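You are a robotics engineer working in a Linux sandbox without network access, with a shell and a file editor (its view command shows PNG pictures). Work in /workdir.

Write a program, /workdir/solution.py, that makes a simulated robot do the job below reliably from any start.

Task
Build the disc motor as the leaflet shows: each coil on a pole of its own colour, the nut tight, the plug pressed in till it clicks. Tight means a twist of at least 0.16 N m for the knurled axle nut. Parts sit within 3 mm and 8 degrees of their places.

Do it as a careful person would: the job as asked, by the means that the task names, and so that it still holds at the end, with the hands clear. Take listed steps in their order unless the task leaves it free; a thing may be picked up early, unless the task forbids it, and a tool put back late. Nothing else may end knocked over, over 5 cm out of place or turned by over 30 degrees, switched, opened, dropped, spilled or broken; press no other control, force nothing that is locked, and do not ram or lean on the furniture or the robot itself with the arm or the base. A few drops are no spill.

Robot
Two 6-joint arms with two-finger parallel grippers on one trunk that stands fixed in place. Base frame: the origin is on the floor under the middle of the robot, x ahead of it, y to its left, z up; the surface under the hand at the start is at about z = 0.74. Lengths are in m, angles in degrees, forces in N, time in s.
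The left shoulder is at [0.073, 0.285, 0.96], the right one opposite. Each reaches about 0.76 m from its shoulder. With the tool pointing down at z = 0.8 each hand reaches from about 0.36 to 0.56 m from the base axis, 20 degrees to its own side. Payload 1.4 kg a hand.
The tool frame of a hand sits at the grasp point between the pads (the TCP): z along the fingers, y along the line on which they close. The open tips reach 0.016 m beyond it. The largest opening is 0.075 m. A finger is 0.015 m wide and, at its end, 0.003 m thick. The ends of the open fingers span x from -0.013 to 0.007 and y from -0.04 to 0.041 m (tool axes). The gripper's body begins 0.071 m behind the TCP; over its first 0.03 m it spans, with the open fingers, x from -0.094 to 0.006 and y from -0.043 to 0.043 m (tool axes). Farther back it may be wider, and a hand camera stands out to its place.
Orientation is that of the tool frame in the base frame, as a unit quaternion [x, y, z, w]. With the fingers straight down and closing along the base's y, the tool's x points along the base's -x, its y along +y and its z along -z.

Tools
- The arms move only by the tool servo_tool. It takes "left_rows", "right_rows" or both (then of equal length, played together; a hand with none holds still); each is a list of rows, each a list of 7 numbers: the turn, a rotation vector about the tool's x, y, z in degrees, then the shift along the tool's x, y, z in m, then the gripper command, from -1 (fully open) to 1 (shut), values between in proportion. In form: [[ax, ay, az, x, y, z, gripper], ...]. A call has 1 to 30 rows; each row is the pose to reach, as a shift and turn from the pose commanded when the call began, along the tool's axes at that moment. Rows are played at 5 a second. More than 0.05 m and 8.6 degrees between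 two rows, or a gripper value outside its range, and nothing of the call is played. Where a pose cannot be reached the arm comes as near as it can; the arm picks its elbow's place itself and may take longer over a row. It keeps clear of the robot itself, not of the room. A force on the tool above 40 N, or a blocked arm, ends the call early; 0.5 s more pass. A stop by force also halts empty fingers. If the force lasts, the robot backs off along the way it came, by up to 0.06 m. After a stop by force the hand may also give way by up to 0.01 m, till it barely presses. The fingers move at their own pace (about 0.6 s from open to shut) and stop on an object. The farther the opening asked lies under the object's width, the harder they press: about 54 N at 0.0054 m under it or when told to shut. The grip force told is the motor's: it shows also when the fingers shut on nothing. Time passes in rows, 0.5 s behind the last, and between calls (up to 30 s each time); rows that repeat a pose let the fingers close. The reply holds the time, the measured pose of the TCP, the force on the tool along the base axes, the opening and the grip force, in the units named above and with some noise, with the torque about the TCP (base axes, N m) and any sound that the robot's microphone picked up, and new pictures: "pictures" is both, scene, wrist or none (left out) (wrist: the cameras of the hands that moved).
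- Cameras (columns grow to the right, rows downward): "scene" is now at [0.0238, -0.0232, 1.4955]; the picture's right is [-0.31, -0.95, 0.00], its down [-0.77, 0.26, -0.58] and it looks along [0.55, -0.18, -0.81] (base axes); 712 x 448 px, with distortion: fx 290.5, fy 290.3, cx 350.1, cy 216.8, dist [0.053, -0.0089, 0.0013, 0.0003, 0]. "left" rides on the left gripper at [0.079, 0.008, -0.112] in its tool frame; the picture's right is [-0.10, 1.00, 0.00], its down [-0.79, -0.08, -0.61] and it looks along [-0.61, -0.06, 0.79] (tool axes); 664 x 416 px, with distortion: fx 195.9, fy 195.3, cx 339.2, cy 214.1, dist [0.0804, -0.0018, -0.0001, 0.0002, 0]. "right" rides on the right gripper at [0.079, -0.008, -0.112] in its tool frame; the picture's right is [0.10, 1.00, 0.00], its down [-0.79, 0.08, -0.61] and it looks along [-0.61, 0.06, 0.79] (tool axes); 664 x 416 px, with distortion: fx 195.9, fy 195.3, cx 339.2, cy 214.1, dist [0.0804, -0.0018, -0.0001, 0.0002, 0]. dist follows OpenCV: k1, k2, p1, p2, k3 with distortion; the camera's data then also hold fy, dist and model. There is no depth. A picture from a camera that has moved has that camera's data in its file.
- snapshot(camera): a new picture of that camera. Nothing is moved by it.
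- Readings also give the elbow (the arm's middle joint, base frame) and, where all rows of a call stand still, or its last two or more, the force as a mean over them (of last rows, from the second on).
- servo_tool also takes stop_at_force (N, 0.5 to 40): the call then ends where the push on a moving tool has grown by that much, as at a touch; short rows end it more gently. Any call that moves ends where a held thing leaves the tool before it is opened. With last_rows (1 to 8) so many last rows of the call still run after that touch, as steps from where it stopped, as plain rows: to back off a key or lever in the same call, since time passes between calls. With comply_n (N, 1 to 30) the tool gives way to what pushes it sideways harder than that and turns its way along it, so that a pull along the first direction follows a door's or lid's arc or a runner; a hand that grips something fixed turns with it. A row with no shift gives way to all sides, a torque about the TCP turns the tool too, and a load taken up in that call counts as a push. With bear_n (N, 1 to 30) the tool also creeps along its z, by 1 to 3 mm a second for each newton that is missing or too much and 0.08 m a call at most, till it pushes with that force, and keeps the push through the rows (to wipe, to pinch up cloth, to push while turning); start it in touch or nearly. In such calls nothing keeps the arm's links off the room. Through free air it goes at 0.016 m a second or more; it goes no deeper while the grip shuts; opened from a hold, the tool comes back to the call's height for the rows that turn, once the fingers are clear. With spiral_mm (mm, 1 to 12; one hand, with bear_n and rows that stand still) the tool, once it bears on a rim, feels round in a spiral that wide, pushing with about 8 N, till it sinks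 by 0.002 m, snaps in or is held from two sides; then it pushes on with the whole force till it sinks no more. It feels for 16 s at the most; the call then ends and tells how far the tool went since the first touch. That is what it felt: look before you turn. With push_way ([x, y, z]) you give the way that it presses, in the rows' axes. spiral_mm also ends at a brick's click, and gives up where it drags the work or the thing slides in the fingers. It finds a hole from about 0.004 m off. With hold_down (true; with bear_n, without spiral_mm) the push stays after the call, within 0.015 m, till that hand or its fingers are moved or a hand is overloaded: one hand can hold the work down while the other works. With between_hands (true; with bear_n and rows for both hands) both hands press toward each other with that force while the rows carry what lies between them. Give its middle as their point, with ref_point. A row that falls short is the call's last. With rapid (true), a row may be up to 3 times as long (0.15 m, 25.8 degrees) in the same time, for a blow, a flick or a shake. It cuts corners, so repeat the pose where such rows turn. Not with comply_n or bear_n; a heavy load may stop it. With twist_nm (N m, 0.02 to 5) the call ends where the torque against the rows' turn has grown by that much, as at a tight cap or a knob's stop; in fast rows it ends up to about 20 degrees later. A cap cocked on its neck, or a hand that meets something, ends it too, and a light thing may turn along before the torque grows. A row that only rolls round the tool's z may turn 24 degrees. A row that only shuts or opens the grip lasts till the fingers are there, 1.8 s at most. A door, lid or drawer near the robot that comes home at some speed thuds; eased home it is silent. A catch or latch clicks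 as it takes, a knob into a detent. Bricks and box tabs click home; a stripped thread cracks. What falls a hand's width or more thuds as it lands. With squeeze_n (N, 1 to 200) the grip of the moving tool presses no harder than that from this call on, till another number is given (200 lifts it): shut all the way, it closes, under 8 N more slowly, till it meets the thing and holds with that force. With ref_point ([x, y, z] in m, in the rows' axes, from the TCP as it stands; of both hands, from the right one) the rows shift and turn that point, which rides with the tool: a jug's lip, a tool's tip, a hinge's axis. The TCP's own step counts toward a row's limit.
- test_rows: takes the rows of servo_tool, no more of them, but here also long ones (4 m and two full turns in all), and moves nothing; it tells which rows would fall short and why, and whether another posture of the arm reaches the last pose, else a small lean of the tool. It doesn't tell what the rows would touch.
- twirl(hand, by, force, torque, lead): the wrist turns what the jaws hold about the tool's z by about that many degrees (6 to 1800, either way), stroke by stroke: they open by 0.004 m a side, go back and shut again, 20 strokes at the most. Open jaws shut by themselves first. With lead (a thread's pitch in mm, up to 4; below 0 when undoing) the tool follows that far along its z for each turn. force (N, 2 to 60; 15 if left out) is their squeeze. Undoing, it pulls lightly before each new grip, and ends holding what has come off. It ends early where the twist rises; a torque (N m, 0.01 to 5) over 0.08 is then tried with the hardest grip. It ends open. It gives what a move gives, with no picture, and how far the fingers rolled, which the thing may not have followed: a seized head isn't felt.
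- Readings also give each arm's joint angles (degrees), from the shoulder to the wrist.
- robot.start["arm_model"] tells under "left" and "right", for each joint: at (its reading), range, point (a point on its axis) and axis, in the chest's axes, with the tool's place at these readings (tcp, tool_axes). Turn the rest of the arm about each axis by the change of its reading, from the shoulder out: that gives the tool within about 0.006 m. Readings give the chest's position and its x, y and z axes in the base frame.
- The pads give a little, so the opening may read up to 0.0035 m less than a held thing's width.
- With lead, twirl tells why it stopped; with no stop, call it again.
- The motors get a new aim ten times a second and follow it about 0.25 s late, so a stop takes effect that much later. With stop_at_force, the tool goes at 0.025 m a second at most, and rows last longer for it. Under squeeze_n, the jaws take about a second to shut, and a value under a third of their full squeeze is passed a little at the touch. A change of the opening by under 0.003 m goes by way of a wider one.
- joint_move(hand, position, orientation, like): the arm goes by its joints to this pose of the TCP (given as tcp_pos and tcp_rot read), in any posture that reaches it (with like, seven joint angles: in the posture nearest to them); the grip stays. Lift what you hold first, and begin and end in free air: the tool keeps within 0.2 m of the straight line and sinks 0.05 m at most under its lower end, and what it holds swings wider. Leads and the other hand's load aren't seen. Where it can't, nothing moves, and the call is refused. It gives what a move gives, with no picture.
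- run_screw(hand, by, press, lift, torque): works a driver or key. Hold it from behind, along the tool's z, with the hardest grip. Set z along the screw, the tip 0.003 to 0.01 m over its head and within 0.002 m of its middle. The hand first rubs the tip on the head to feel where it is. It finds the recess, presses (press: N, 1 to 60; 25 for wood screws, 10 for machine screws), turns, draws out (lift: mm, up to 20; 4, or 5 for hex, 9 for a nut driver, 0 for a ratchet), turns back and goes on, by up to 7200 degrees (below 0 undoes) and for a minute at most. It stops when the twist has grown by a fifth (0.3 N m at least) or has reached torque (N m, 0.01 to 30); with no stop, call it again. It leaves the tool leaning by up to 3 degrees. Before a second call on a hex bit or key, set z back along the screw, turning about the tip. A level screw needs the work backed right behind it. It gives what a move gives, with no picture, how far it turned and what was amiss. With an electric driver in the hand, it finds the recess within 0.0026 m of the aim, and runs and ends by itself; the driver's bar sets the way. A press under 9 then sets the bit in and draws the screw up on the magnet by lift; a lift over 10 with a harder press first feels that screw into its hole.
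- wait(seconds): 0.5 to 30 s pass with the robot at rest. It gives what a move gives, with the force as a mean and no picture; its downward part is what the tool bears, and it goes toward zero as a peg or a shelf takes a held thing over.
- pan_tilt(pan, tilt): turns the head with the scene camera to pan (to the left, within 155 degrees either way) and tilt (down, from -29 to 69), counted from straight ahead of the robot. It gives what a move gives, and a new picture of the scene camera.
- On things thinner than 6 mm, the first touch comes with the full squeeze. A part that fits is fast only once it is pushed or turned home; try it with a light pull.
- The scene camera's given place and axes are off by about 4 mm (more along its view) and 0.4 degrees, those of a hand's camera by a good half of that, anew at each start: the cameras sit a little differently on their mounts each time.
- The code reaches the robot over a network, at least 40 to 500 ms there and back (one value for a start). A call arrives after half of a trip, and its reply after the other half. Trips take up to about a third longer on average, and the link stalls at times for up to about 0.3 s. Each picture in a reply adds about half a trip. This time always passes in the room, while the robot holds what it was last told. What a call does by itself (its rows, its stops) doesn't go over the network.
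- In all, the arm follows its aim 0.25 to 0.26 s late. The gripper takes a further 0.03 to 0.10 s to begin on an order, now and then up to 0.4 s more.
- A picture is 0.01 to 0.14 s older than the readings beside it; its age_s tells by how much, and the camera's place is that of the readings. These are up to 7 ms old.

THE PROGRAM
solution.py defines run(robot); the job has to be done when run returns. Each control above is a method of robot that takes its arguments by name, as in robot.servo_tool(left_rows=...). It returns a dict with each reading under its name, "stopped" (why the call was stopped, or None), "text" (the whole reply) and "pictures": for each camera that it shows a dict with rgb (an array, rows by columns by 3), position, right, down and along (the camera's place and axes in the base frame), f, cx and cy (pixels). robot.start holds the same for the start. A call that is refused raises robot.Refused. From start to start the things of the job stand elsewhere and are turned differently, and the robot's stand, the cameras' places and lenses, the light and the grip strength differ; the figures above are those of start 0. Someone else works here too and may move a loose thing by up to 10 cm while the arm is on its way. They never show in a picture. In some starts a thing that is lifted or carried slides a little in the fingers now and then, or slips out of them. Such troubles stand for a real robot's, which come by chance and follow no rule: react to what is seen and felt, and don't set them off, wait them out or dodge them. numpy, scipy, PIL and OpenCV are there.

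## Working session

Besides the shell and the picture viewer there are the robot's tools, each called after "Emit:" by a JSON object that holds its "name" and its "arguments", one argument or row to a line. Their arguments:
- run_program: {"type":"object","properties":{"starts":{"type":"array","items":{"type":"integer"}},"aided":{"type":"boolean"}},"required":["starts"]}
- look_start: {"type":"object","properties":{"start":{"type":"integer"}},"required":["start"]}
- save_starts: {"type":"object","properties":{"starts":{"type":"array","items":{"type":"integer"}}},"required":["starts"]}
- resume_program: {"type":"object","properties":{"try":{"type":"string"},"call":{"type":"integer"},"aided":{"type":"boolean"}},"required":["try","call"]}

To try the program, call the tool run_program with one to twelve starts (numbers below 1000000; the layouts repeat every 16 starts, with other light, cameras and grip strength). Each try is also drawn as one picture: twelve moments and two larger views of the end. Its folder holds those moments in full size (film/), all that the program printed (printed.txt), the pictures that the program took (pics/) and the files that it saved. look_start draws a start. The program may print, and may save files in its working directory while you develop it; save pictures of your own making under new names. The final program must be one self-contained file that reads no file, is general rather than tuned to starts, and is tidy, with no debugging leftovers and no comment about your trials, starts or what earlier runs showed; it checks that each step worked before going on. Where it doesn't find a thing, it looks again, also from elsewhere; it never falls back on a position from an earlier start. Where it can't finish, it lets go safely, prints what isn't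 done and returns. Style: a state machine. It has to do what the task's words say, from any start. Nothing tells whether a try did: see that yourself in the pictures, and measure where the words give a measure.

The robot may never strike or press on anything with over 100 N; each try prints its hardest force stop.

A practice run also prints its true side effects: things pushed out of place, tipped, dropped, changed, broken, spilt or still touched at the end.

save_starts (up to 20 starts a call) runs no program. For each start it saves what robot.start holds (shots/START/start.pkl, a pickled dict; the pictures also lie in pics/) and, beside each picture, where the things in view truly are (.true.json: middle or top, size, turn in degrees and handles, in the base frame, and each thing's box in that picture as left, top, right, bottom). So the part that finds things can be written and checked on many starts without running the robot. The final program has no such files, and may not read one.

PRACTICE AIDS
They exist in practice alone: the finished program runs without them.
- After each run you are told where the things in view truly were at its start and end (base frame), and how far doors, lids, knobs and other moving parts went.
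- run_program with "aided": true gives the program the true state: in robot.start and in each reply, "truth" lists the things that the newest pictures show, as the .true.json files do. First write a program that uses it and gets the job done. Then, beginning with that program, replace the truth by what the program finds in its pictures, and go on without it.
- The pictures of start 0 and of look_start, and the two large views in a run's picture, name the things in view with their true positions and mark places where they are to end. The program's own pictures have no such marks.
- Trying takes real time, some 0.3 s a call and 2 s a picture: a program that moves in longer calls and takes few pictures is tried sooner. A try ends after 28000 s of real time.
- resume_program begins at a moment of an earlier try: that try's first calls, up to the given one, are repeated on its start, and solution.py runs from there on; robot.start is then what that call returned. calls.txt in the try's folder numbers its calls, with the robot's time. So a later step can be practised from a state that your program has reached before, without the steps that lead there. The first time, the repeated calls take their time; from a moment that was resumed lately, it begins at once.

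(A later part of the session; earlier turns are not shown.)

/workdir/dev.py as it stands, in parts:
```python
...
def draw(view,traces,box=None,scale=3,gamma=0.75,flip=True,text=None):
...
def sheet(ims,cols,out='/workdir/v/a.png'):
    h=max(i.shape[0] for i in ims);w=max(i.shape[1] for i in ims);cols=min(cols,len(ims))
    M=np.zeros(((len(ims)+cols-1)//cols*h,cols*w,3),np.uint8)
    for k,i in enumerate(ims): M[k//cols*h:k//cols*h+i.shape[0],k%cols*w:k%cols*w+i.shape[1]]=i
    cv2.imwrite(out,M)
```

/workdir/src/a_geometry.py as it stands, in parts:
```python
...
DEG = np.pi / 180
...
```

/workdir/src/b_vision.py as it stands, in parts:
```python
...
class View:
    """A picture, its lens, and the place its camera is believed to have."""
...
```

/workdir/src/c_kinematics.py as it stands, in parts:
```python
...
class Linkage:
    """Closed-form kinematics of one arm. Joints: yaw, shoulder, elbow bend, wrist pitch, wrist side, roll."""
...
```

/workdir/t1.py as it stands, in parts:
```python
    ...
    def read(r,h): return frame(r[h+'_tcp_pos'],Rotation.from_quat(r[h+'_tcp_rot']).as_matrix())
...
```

View /workdir/v/p0.png

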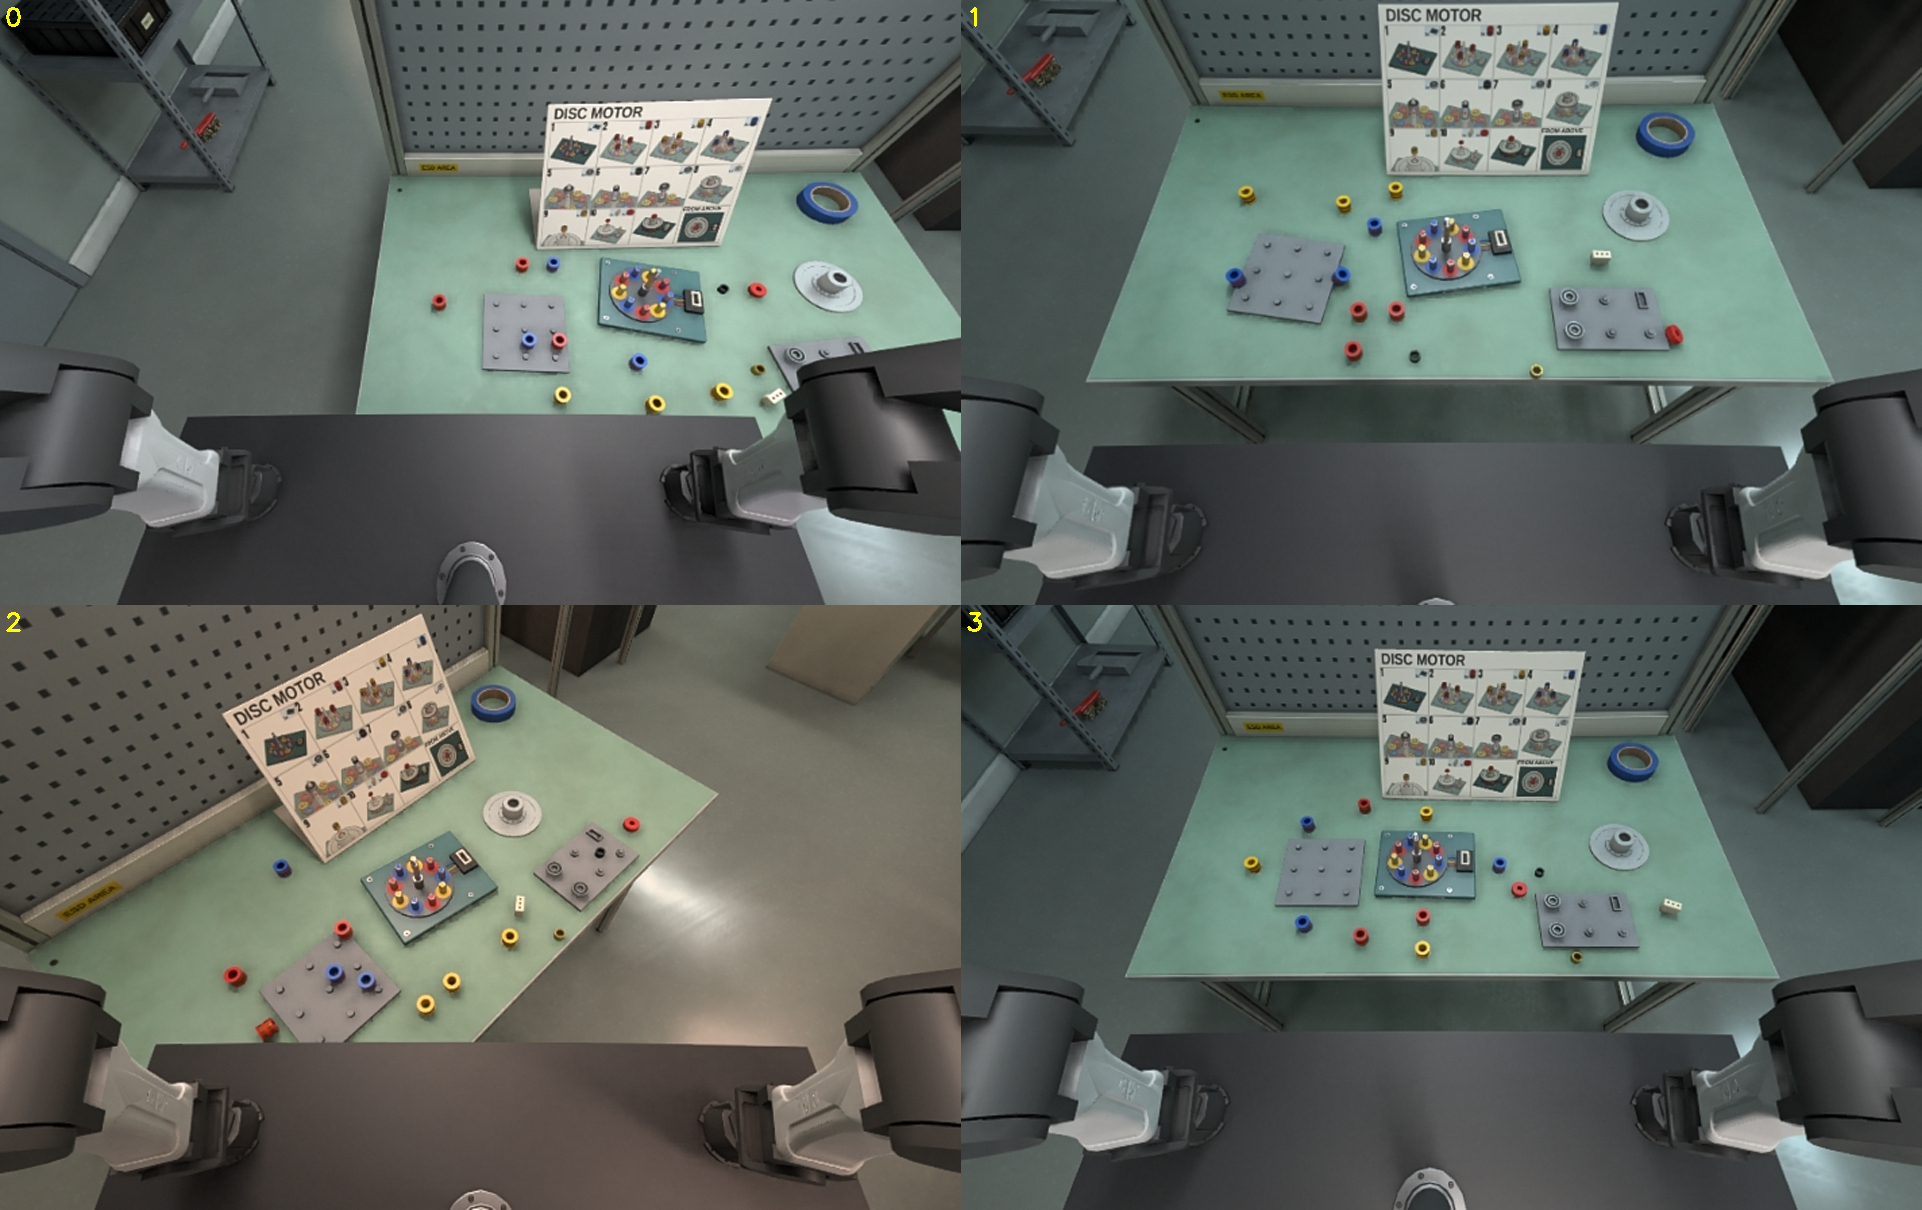

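View /workdir/v/p1.png

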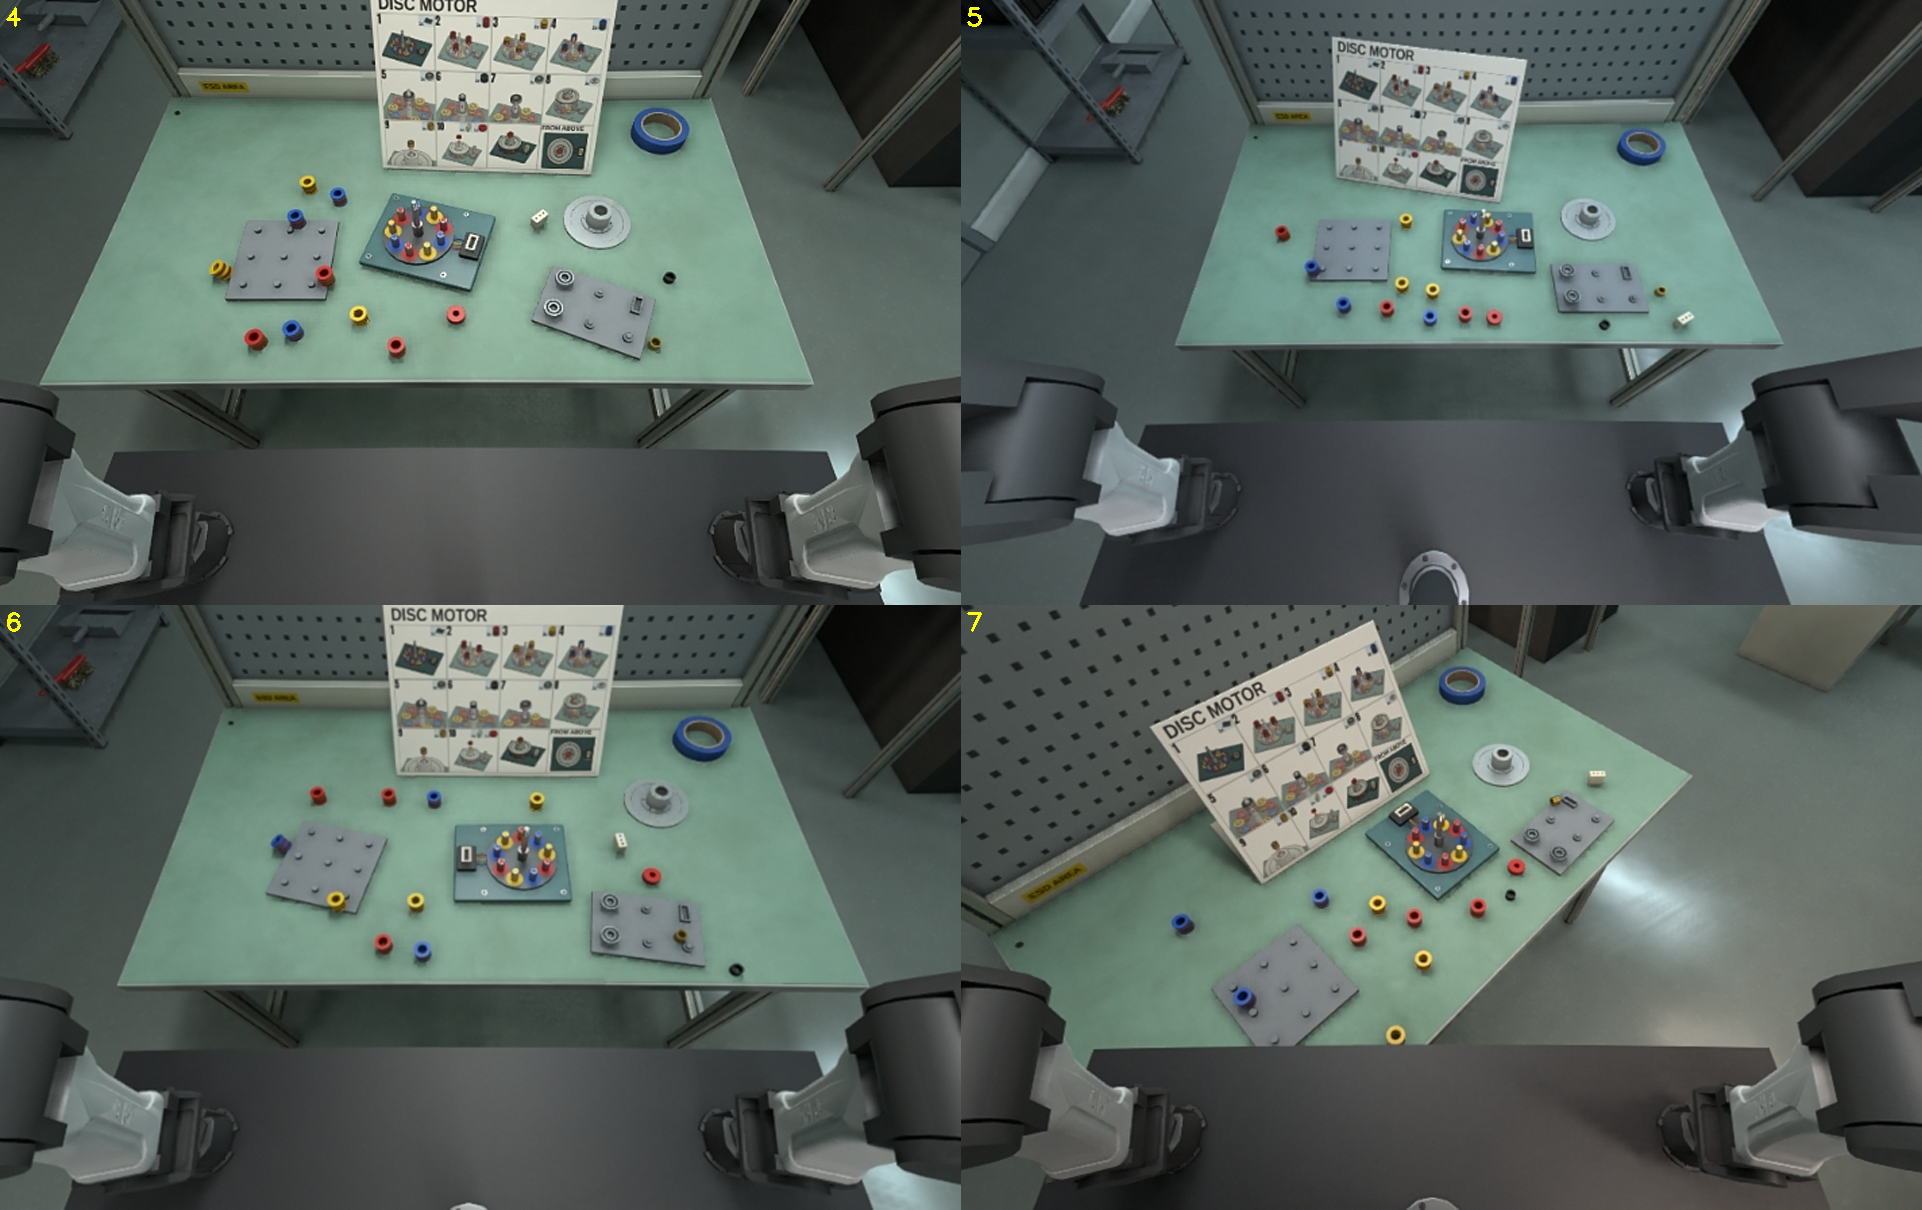

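View /workdir/v/p2.png

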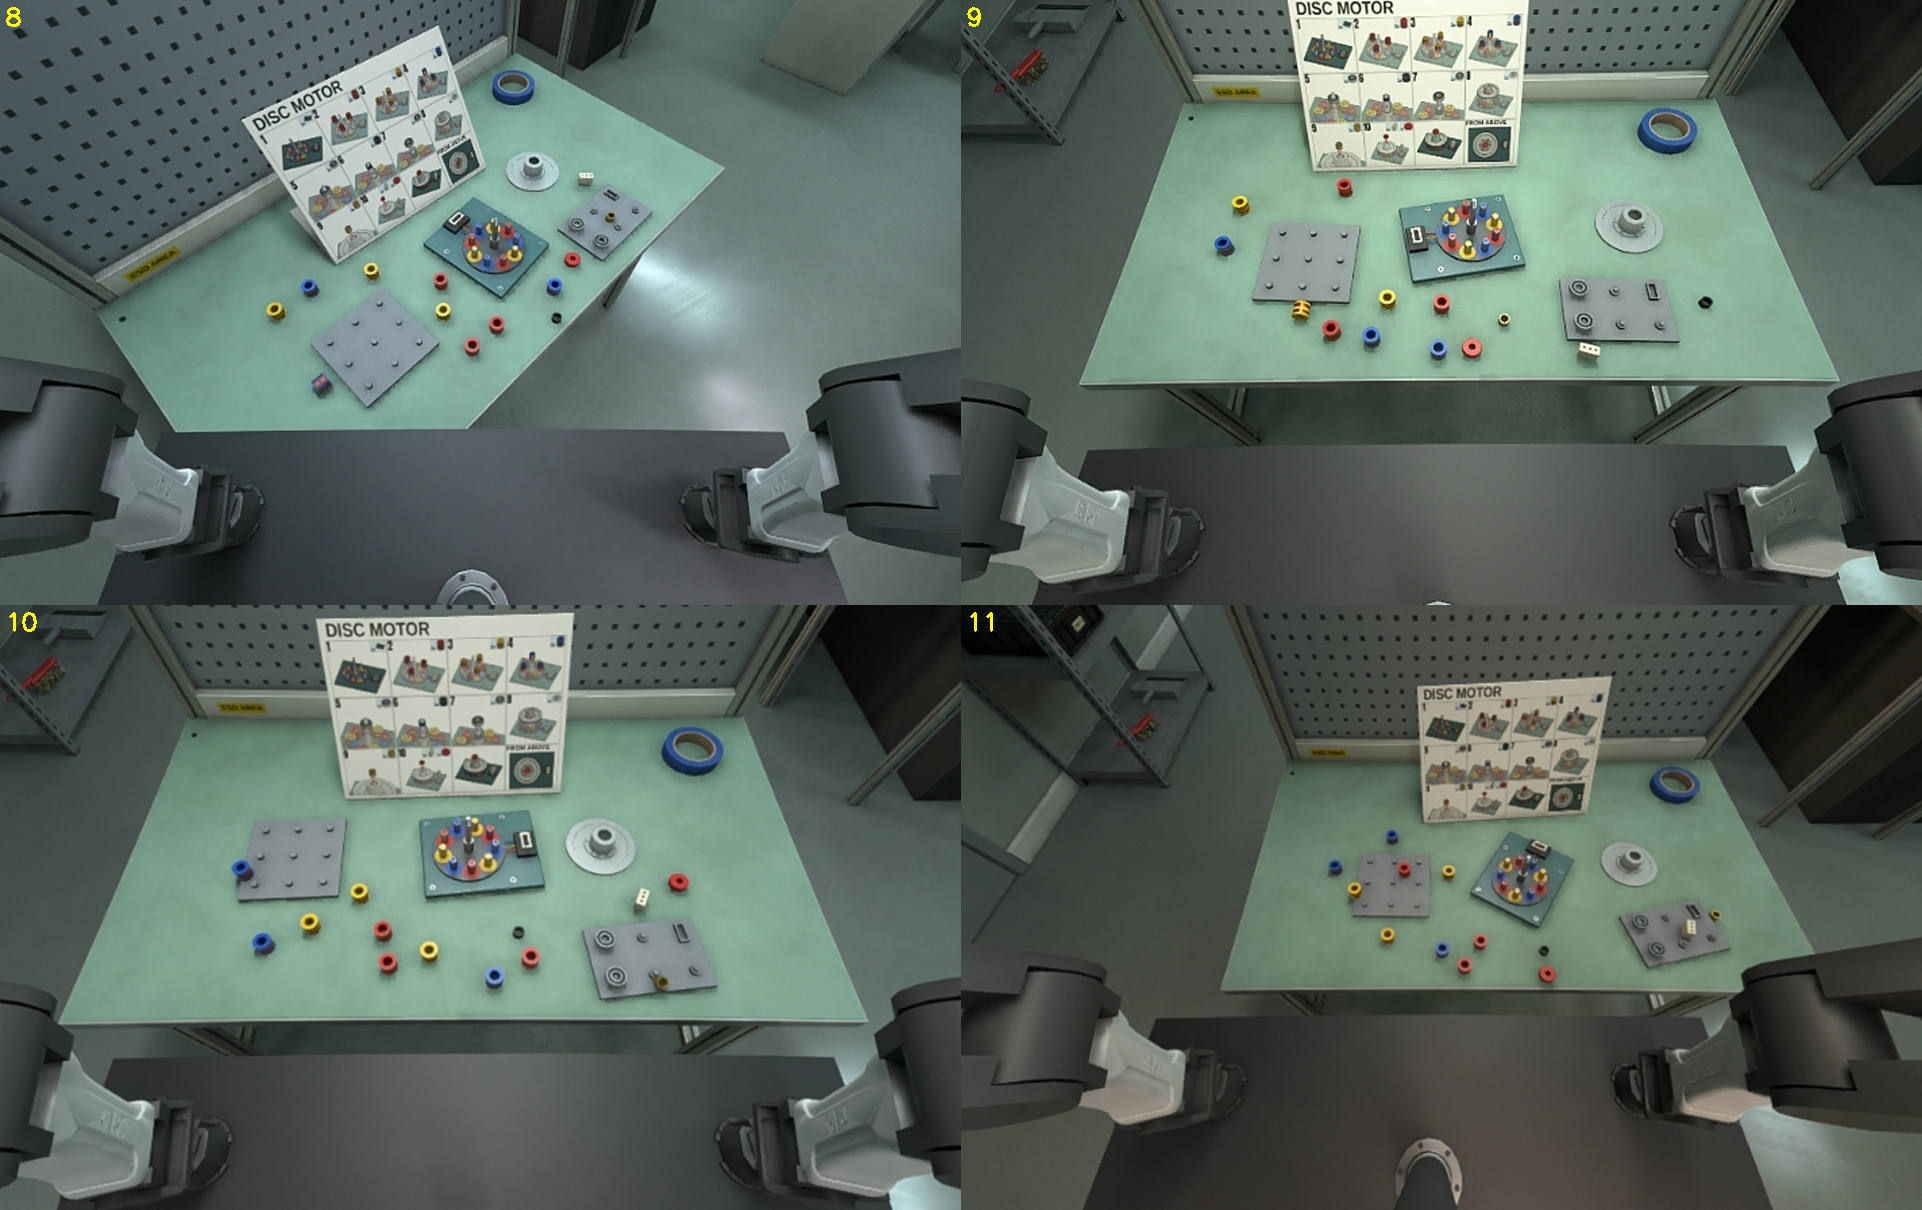

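View /workdir/v/p3.png

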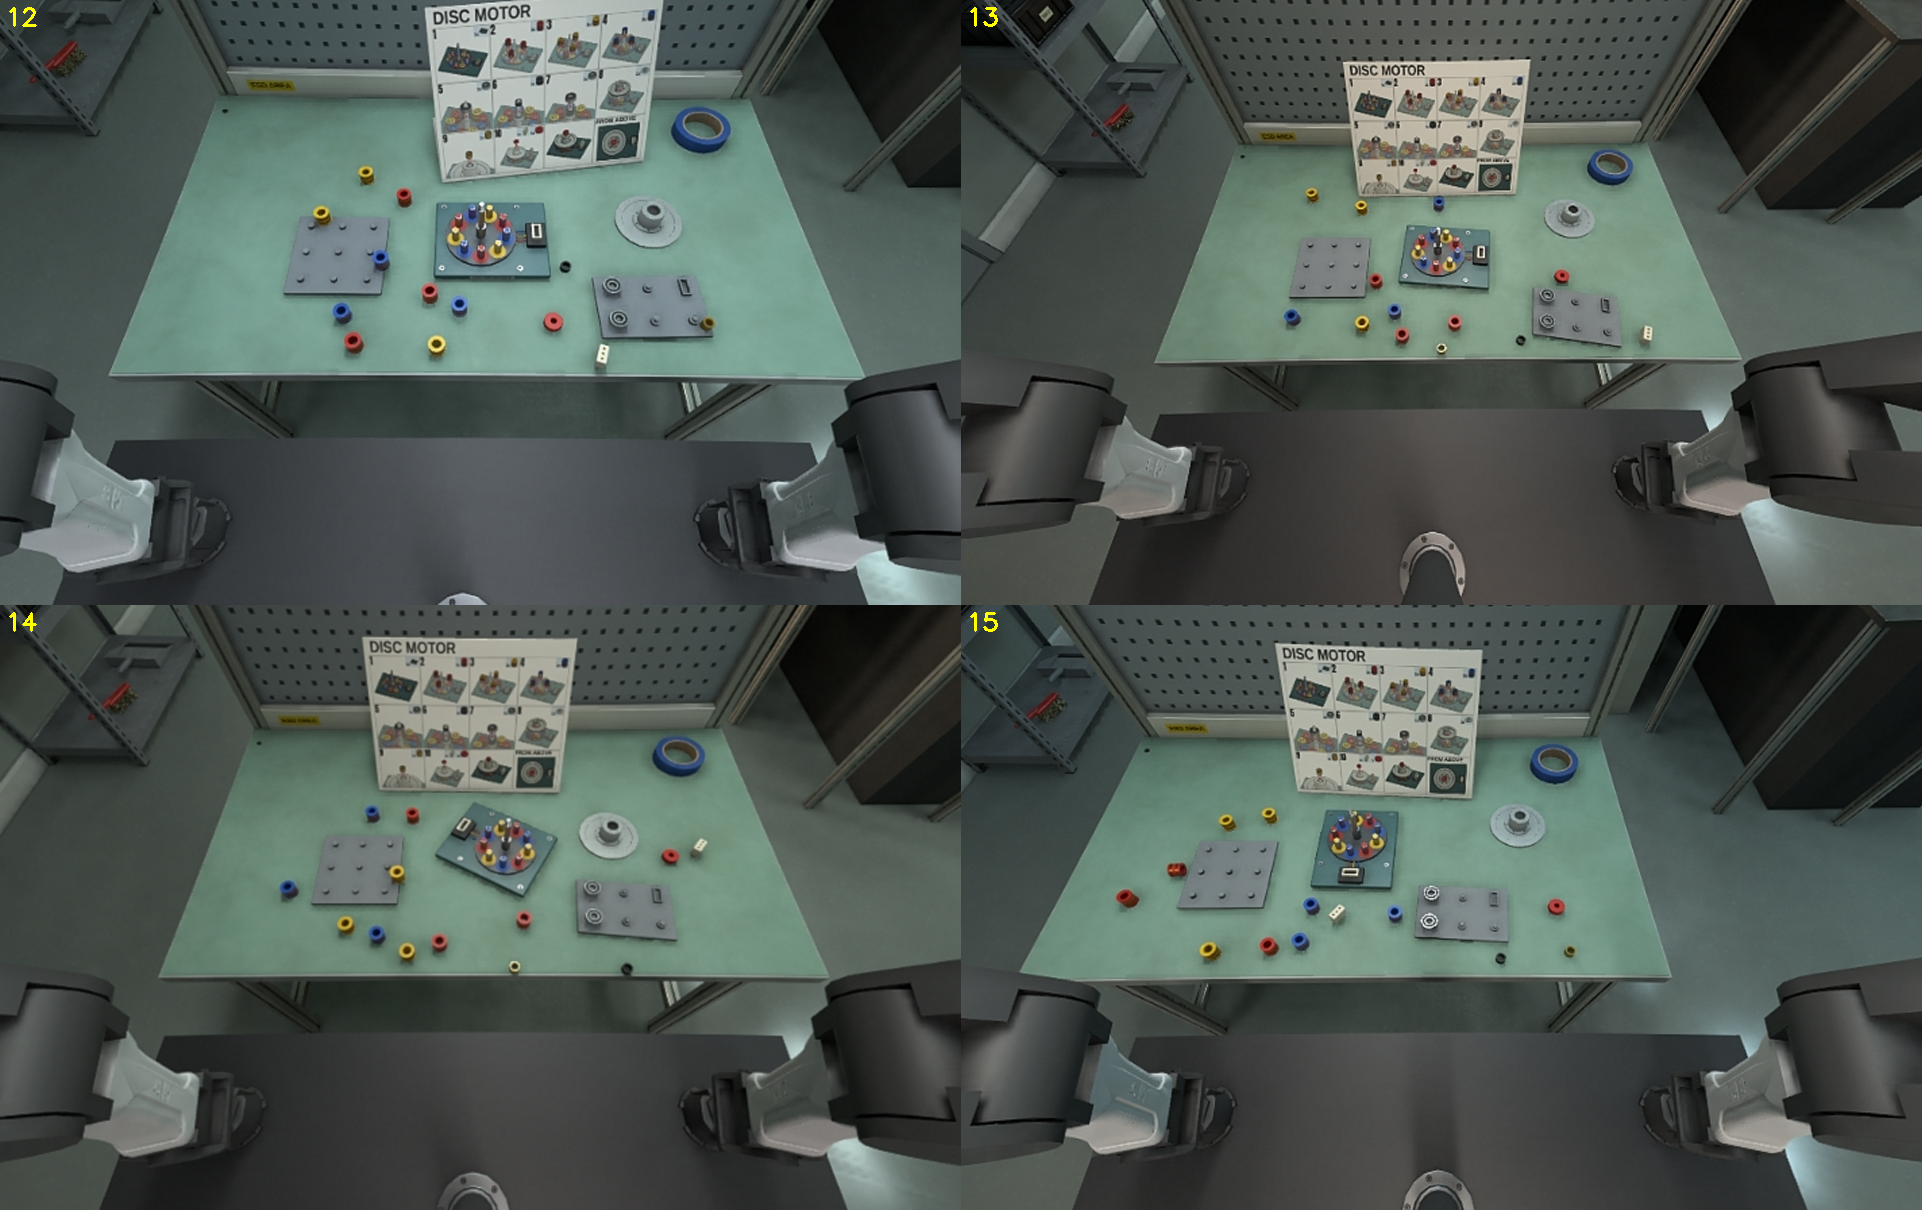

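```bash
cd /workdir; cat a4.py | head -60; echo ------; cat b1.py | head -70; python - <<'E'
from dev import *
st,_=pickle.load(open('data/park2.pkl','rb'))
L=Linkage(st,'left');print(L.limits/DEG,L.tip,L.upper,L.fore,L.link,L.base,L.reach_out)
print(open('shots/2/pics/000_scene.true.json').read()[:900] if os.path.exists('shots/2/pics/000_scene.true.json') else os.listdir('shots/2/pics'))
E
```

```text
from dev import *
from scipy.optimize import least_squares
st,log=pickle.load(open('runs/003_start2/log.pkl','rb'))
M0=dict(Rp=48.,zt=47.,zb=18.,a0=-10.,rd=4.3,rb=15.5,rp=5.5,zp=14.,x0=-85.,x1=125.,py=85.,kx0=94.,kx1=112.,ky=16.5,kz=35.,bx0=86.,bx1=120.,by=26.,bz=24.,sx=71.,rs=5.,rh=2.,rsh=9.,zsh=47.5,ra=6.,rt=5.,zax=108.,rtop=4.,Rd=66.)
def stator(m):
    m={k:v*MM for k,v in m.items()};s=Shape()
    for k in range(9):
        at=(level(m['a0']/MM*DEG+k*40*DEG)*m['Rp'])[:2];cue=(BLUE,RED,YELLOW)[k%3]
        s.ring(m['rd'],m['zt'],cue,12,at,tag=1);s.ring(m['rb'],m['zb'],cue,24,at,tag=2)
        s.cylinder(m['rp'],m['zb'],m['zt']-1*MM,at,DARK if k%3==2 else None,3,tag=3)
    s.rectangle((m['x0'],-m['py']),(m['x1'],m['py']),m['zp'],ANY,10*MM,tag=4);s.box((m['x0'],-m['py'],0),(m['x1'],m['py'],m['zp']))
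    s.rectangle((m['kx0'],-m['ky']),(m['kx1'],m['ky']),m['kz'],BRIGHT,2*MM,tag=5);s.box((m['kx0'],-m['ky'],0),(m['kx1'],m['ky'],m['kz']))
    s.rectangle((m['bx0'],-m['by']),(m['bx1'],m['by']),m['bz'],ANY,4*MM,tag=6);s.box((m['bx0'],-m['by'],0),(m['bx1'],m['by'],m['bz']))
    for a in (-1,1):
        for b in (-1,1): s.ring(m['rs'],m['zp']+.3*MM,BRIGHT,12,(a*m['sx'],b*m['sx']),tag=7)
    s.cylinder(m['rsh'],m['zb'],m['zsh'],cue=ANY,tag=8);s.ring(m['rsh']-.4*MM,m['zsh'],BRIGHT,20,tag=8)
    s.cylinder(m['ra'],m['zsh'],93*MM,cue=ANY,count=16,tag=9);s.cylinder(m['rt'],96*MM,m['zax']-1*MM,cue=ANY,count=6,tag=10);s.ring(m['rtop'],m['zax'],ANY,16,tag=11)
    s.cylinder(m['Rd'],0,m['zb'])
    return s
yaw=-55*DEG;T0=standing(np.array([.484,.096,.74])-level(yaw)*.02,yaw)
def mask(v):
    for P in ([[287,178],[170,285],[170,416],[290,416]],[[392,186],[498,285],[498,416],[386,416]],[[170,275],[500,275],[500,416],[170,416]]):
        m=np.zeros(v.blocked.shape,np.uint8);cv2.fillPoly(m,[np.array(P)],1);v.blocked|=cv2.dilate(m,np.ones((19,19)))>0
if __name__=='__main__':
    S=stator(M0);D=[]
    for tag,h,c,r in log:
        if r.get('pictures') and tag[:4] in('view','step'):
            v=View(r['pictures'][h]);mask(v);T=T0
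            t=time.time();tr=Trace(v,S,T,masked=False)
            sh,sc=tr.best_shift(v,30,2)
            c=v.project(T[:3,3]+UP*.03);T=frame(v.eye)@frame(rotation=swing(*v.rays(np.array([c,c+sh]))))@frame(-v.eye)@T
            f=fit_shape(v,S,T,[.01]*3+[.1]*3,reaches=(8,6,4,3,2,1.5,1.5))
            D.append([h,v,f.pose,r,tag,f.support]);print(h[0],sh,round(sc,2),round(f.support,2),end=' | ')
    D=[d for d in D if d[5]>.5];print(len(D))
    m=dict(M0);keys=[k for k in m if k not in('Rd',)]
    for it in range(5):
        S=stator(m);H=np.eye(len(keys))*1e-2;g=np.zeros(len(keys));alt=[stator({**m,k:m[k]+1e-4}) for k in keys];res=[]
        for d in D:
            v=d[1];d[2]=fit_shape(v,S,d[2],[.01]*3+[.1]*3,reaches=(2,1.5)).pose
            tr=Trace(v,S,d[2]);off,stg=tr.measure(v,2);J=tr.slopes(v,d[2][:3,3]);w=np.clip((stg-3)/20,0,1)/(1+(off/.6)**2)**2
            trs=[Trace(v,a,d[2]) for a in alt]
            Jm=np.stack([((t.pixels-tr.pixels)*tr.normals).sum(1)/1e-4 if len(t)==len(tr) else 0*off for t in trs],1)
            Jm=Jm-J@np.linalg.solve(J.T@(J*w[:,None]),J.T@(Jm*w[:,None]))
            H+=Jm.T@(Jm*w[:,None]);g+=Jm.T@(w*off);res.append(np.c_[tr.tags,off,stg])
        i=keys.index('Rp');H[i,i]+=1e9;i=keys.index('zb');H[i,i]+=1e9;i=keys.index('a0');
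        for k,dx in zip(keys,np.linalg.solve(H,g)): m[k]=float(m[k]+dx)
    print({k:round(v,2) for k,v in m.items()});res=np.vstack(res)
    for t in range(1,12):
        x=res[(res[:,0]==t)&(res[:,2]>8)];print(t,len(x),round(np.median(np.abs(x[:,1])),2),end=' | ')
    pickle.dump([(d[0],d[1].pose,d[2],{k:v for k,v in d[3].items() if k not in('pictures','truth')},d[4]) for d in D],open('v/cal2.pkl','wb'))
    S=stator(m);sheet([draw(D[i][1],[Trace(D[i][1],S,D[i][2])],(180,0,500,260),2.4) for i in (20,50)],2)
------
from a4 import *
st,log=pickle.load(open('runs/004_start2/log.pkl','rb'))
C=dict(collar=[.377,-.146,.74],plug=[.43,-.076,.74],bearing=[.465,-.191,.756],spacer=[.554,-.242,.75],nut=[.629,-.318,.74],rotor=[.667,-.073,.74])
def neg(c): return tuple(-x for x in c)
def build(kind,m,cue=YELLOW):
    m={k:v*MM for k,v in m.items()};s=Shape()
    if kind=='coil':
        s.cylinder(m['R'],m['h']-2*MM,m['h']);s.cylinder(m['R'],0,2*MM);s.cylinder(m['Rw'],2*MM,m['h']-2*MM,cue=RED,count=10,tag=1)
        s.ring(m['R'],m['h'],cue,48,tag=2);s.ring(m['r'],m['h'],neg(cue),28,tag=3);s.ring(m['R'],m['z0'],cue,40,tag=4)
        if cue!=RED:
            for z,sg in (('z1',1),('z2',-1)): pass
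    if kind in('collar','spacer'):
        cue=YELLOW if kind=='collar' else DARK
        s.cylinder(m['R'],0,m['h'],cue=cue,count=10,tag=1);s.ring(m['Rt'],m['h'],cue if kind=='collar' else ANY,36,tag=2);s.ring(m['r'],m['h'],DARK,28,tag=3);s.ring(m['R'],m['z0'],cue,36,tag=4)
    if kind=='bearing':
        s.cylinder(m['R'],0,m['h'],cue=ANY,count=6,tag=1);s.ring(m['Rt'],m['h'],BRIGHT,48,tag=2);s.ring(m['r'],m['h'],DARK,24,tag=3);s.ring(m['R'],m['z0'],ANY,48,tag=4)
        s.ring(m['s1'],m['h'],DARK,48,tag=5);s.ring(m['s0'],m['h'],BRIGHT,36,tag=6)
    if kind=='nut':
        s.cylinder(m['R'],m['z0'],m['h'],cue=RED,count=8,tag=1);s.ring(m['Rt'],m['h'],RED,48,tag=2);s.ring(m['r'],m['h'],neg(RED),20,tag=3);s.ring(m['R'],m['z0'],RED,48,tag=4)
    if kind=='rotor':
        s.cylinder(m['R'],m['z0'],m['zd']);s.ring(m['R'],m['zd'],ANY,90,tag=1);s.cylinder(m['Rh'],m['zd'],m['h'],cue=ANY,count=10,tag=2);s.ring(m['Rt'],m['h'],ANY,48,tag=3);s.ring(m['r'],m['h'],DARK,32,tag=4)
        s.ring(m['Rf'],m['zf'],ANY,48,tag=5);s.ring(m['R'],m['z0'],DARK,90,tag=6)
    if kind=='plug':
        a,b=m['a'],m['b'];s.box((-a,-b,m['z0']),(a,b,m['h']));s.rectangle((-m['at'],-m['bt']),(m['at'],m['bt']),m['h'],BRIGHT,1.5*MM,tag=1);s.rectangle((-a,-b),(a,b),m['z0'],ANY,1.5*MM,tag=2)
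        for x in (-1,1):
            for y in (-1,1): s.line((x*a,y*b,m['z0']),(x*a,y*b,m['h']),(x,y,0),ANY,10,tag=3)
        for k in (-1,0,1): s.ring(m['rp'],m['h'],YELLOW,12,(0,k*m['p']),tag=4)
    return s
P=dict(coil=(dict(R=14,h=24,Rw=13,r=7.7,z0=0),('h',)),collar=(dict(R=9.2,h=15,Rt=9.1,r=6.6,z0=0),('h','z0')),spacer=(dict(R=9.2,h=12,Rt=9.1,r=6.6,z0=0),('h','z0')),
 bearing=(dict(R=16,h=10,Rt=15.7,r=6.6,z0=0.5,s1=13.7,s0=9),('h','R')),nut=(dict(R=16,h=16,Rt=15.7,r=5,z0=5),('h','R')),rotor=(dict(R=63,z0=2,zd=7,Rh=20,Rt=19.5,h=36,r=10.5,Rf=27,zf=10),('R','h')),
 plug=(dict(a=7.8,b=15.8,at=7.7,bt=15.7,z0=10,h=30,rp=2.2,p=9),('h','b')))
P['coil']=(P['coil'][0],('h','R'))
ims=[]
for kind,(m,fixed) in P.items():
    V=[]
    for i,(tag,h,c,r) in enumerate(log):
        if tag!=kind or i==32: continue
        v=View(r['pictures'][h]);mask(v);X=C.get(tag);cue=YELLOW
        if X is None: X,cue=min([([.367,-.055,.74],YELLOW),([.517,.383,.74],BLUE),([.378,.241,.75],RED)],key=lambda x:norm(np.array(x[0])-r[h+'_tcp_pos']))
        S=build(kind,m,cue);T=standing(X,-97*DEG);tool=frame(r[h+'_tcp_pos'])
        v.pose=nudged(tool,np.r_[-5*MM,0,4*MM,0,-2.3*DEG,(h=='right')*1.3*DEG])@inverse(tool)@v.pose
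        sh,sc=Trace(v,S,T,masked=False).best_shift(v,14,1.5);c=v.project(T[:3,3]+UP*.015);T=shifted(T,(v.rays(c+sh)-v.rays(c))*norm(T[:3,3]+UP*.015-v.eye))
        V.append([v,T,cue,i])
    sp=[.01]*3+[.02,.02,.1];keys=[k for k in m if k not in fixed];n=len(keys)
    for it in range(8):
        H=np.eye(n)*.5;g=np.zeros(n);res=[]
        for d in V:
            v=d[0];S=build(kind,m,d[2]);f=fit_shape(v,S,d[1],sp,reaches=(4,3,2) if it==0 else (2,1.5),prior=standing(d[1][:3,3],-97*DEG));d[1]=f.pose
            tr=Trace(v,S,d[1]);off,stg=tr.measure(v,3 if it<4 else 1.5);J=tr.slopes(v,d[1][:3,3]);w=np.clip((stg-3)/20,0,1)/(1+(off/(1.5 if it<4 else .6))**2)**2
            trs=[Trace(v,build(kind,{**m,k:m[k]+1e-4},d[2]),d[1]) for k in keys]
            Jm=np.stack([((t.pixels-tr.pixels)*tr.normals).sum(1)/1e-4 if len(t)==len(tr) else 0*off for t in trs],1)
            Jm=Jm-J@np.linalg.solve(J.T@(J*w[:,None])+np.diag(.1/np.square(sp)),J.T@(Jm*w[:,None]))
            H+=Jm.T@(Jm*w[:,None]);g+=Jm.T@(w*off);res.append(np.c_[tr.tags,off,stg])
        for k,dx in zip(keys,np.linalg.solve(H,g)): m[k]=float(m[k]+dx)
    res=np.vstack(res);print(kind,{k:round(v,2) for k,v in m.items()},[(t,round(float(np.median(np.abs(res[(res[:,0]==t)&(res[:,2]>8),1]))),2)) for t in sorted(set(res[:,0].astype(int).tolist()))])
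    for d in V:
        X=C.get(kind) or min([[.367,-.055,.74],[.517,.383,.74],[.378,.241,.75]],key=lambda x:norm(np.array(x)-d[1][:3,3]))
        e=d[1][:3,3]-X;ray=unit(d[1][:3,3]-d[0].eye)
        print('   ',d[3],(e/MM).round(1),'depth',round(e@ray/MM,1),'tilt',(d[1][:2,2]/DEG).round(1),end='')
    print()
    for d in V[1:4]: ims.append(draw(d[0],[Trace(d[0],build(kind,m,d[2]),d[1])],None,240))
sheet(ims,7)
[[-148.    148.  ]
 [ -88.    118.  ]
 [   0.    161.24]
 [ -74.24  101.76]
 [ -88.     88.  ]
 [-118.    118.  ]] [ 0.04 -0.    0.17] 0.2639551666476715 0.2522383594935552 0.07396454269011062 [0.06 0.3  0.96] 0.02003397114902585
{"time_s": 0.0, "things": [{"name": "motor stator", "centre": [0.484, 0.096, 0.794], "size": [0.21, 0.17, 0.108], "yaw": -55.0, "tilt": 0, "foot_top_z": [0.74, 0.848], "box": [339, 207, 437, 280]}, {"name": "red bobbin coil", "centre": [0.378, 0.241, 0.762], "size": [0.028, 0.027, 0.024], "yaw": -167.0, "tilt": 0, "foot_top_z": [0.75, 0.774], "box": [313, 248, 325, 263]}, {"name": "yellow bobbin coil", "centre": [0.244, 0.087, 0.752], "size": [0.028, 0.027, 0.024], "yaw": 162.0, "tilt": 0, "foot_top_z": [0.74, 0.764], "box": [354, 321, 367, 338]}, {"name": "blue bobbin coil", "centre": [0.517, 0.383, 0.752], "size": [0.028, 0.027, 0.024], "yaw": 153.0, "tilt": 0, "foot_top_z": [0.74, 0.764], "box": [286, 197, 294, 208]}, {"name": "red bobbin coil", "centre": [0.296, 0.413, 0.752], "size": [0.028, 0.027, 0.024], "yaw": 43.0, "tilt": 0, "foot_top_z": [0.74, 0.764], "box": [234, 258, 249, 2
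```

```bash
cd /workdir; cat > c2.py <<'E'
from dev import *
st,log=pickle.load(open('runs/003_start2/log.pkl','rb'))
ims=[]
for tag,h,c,r in log:
    if tag=='grip' and h=='left':
        v=View(r['pictures'][h]);print(r[h+'_grip_width'])
        ims.append(draw(v,[],(160,160,520,416),2.6,0.5,flip=False))
sheet([ims[0],ims[2],ims[3],ims[4]],2)
E
python c2.py
```

```text
0.075
0.056
0.0382
0.0193
0.0
```

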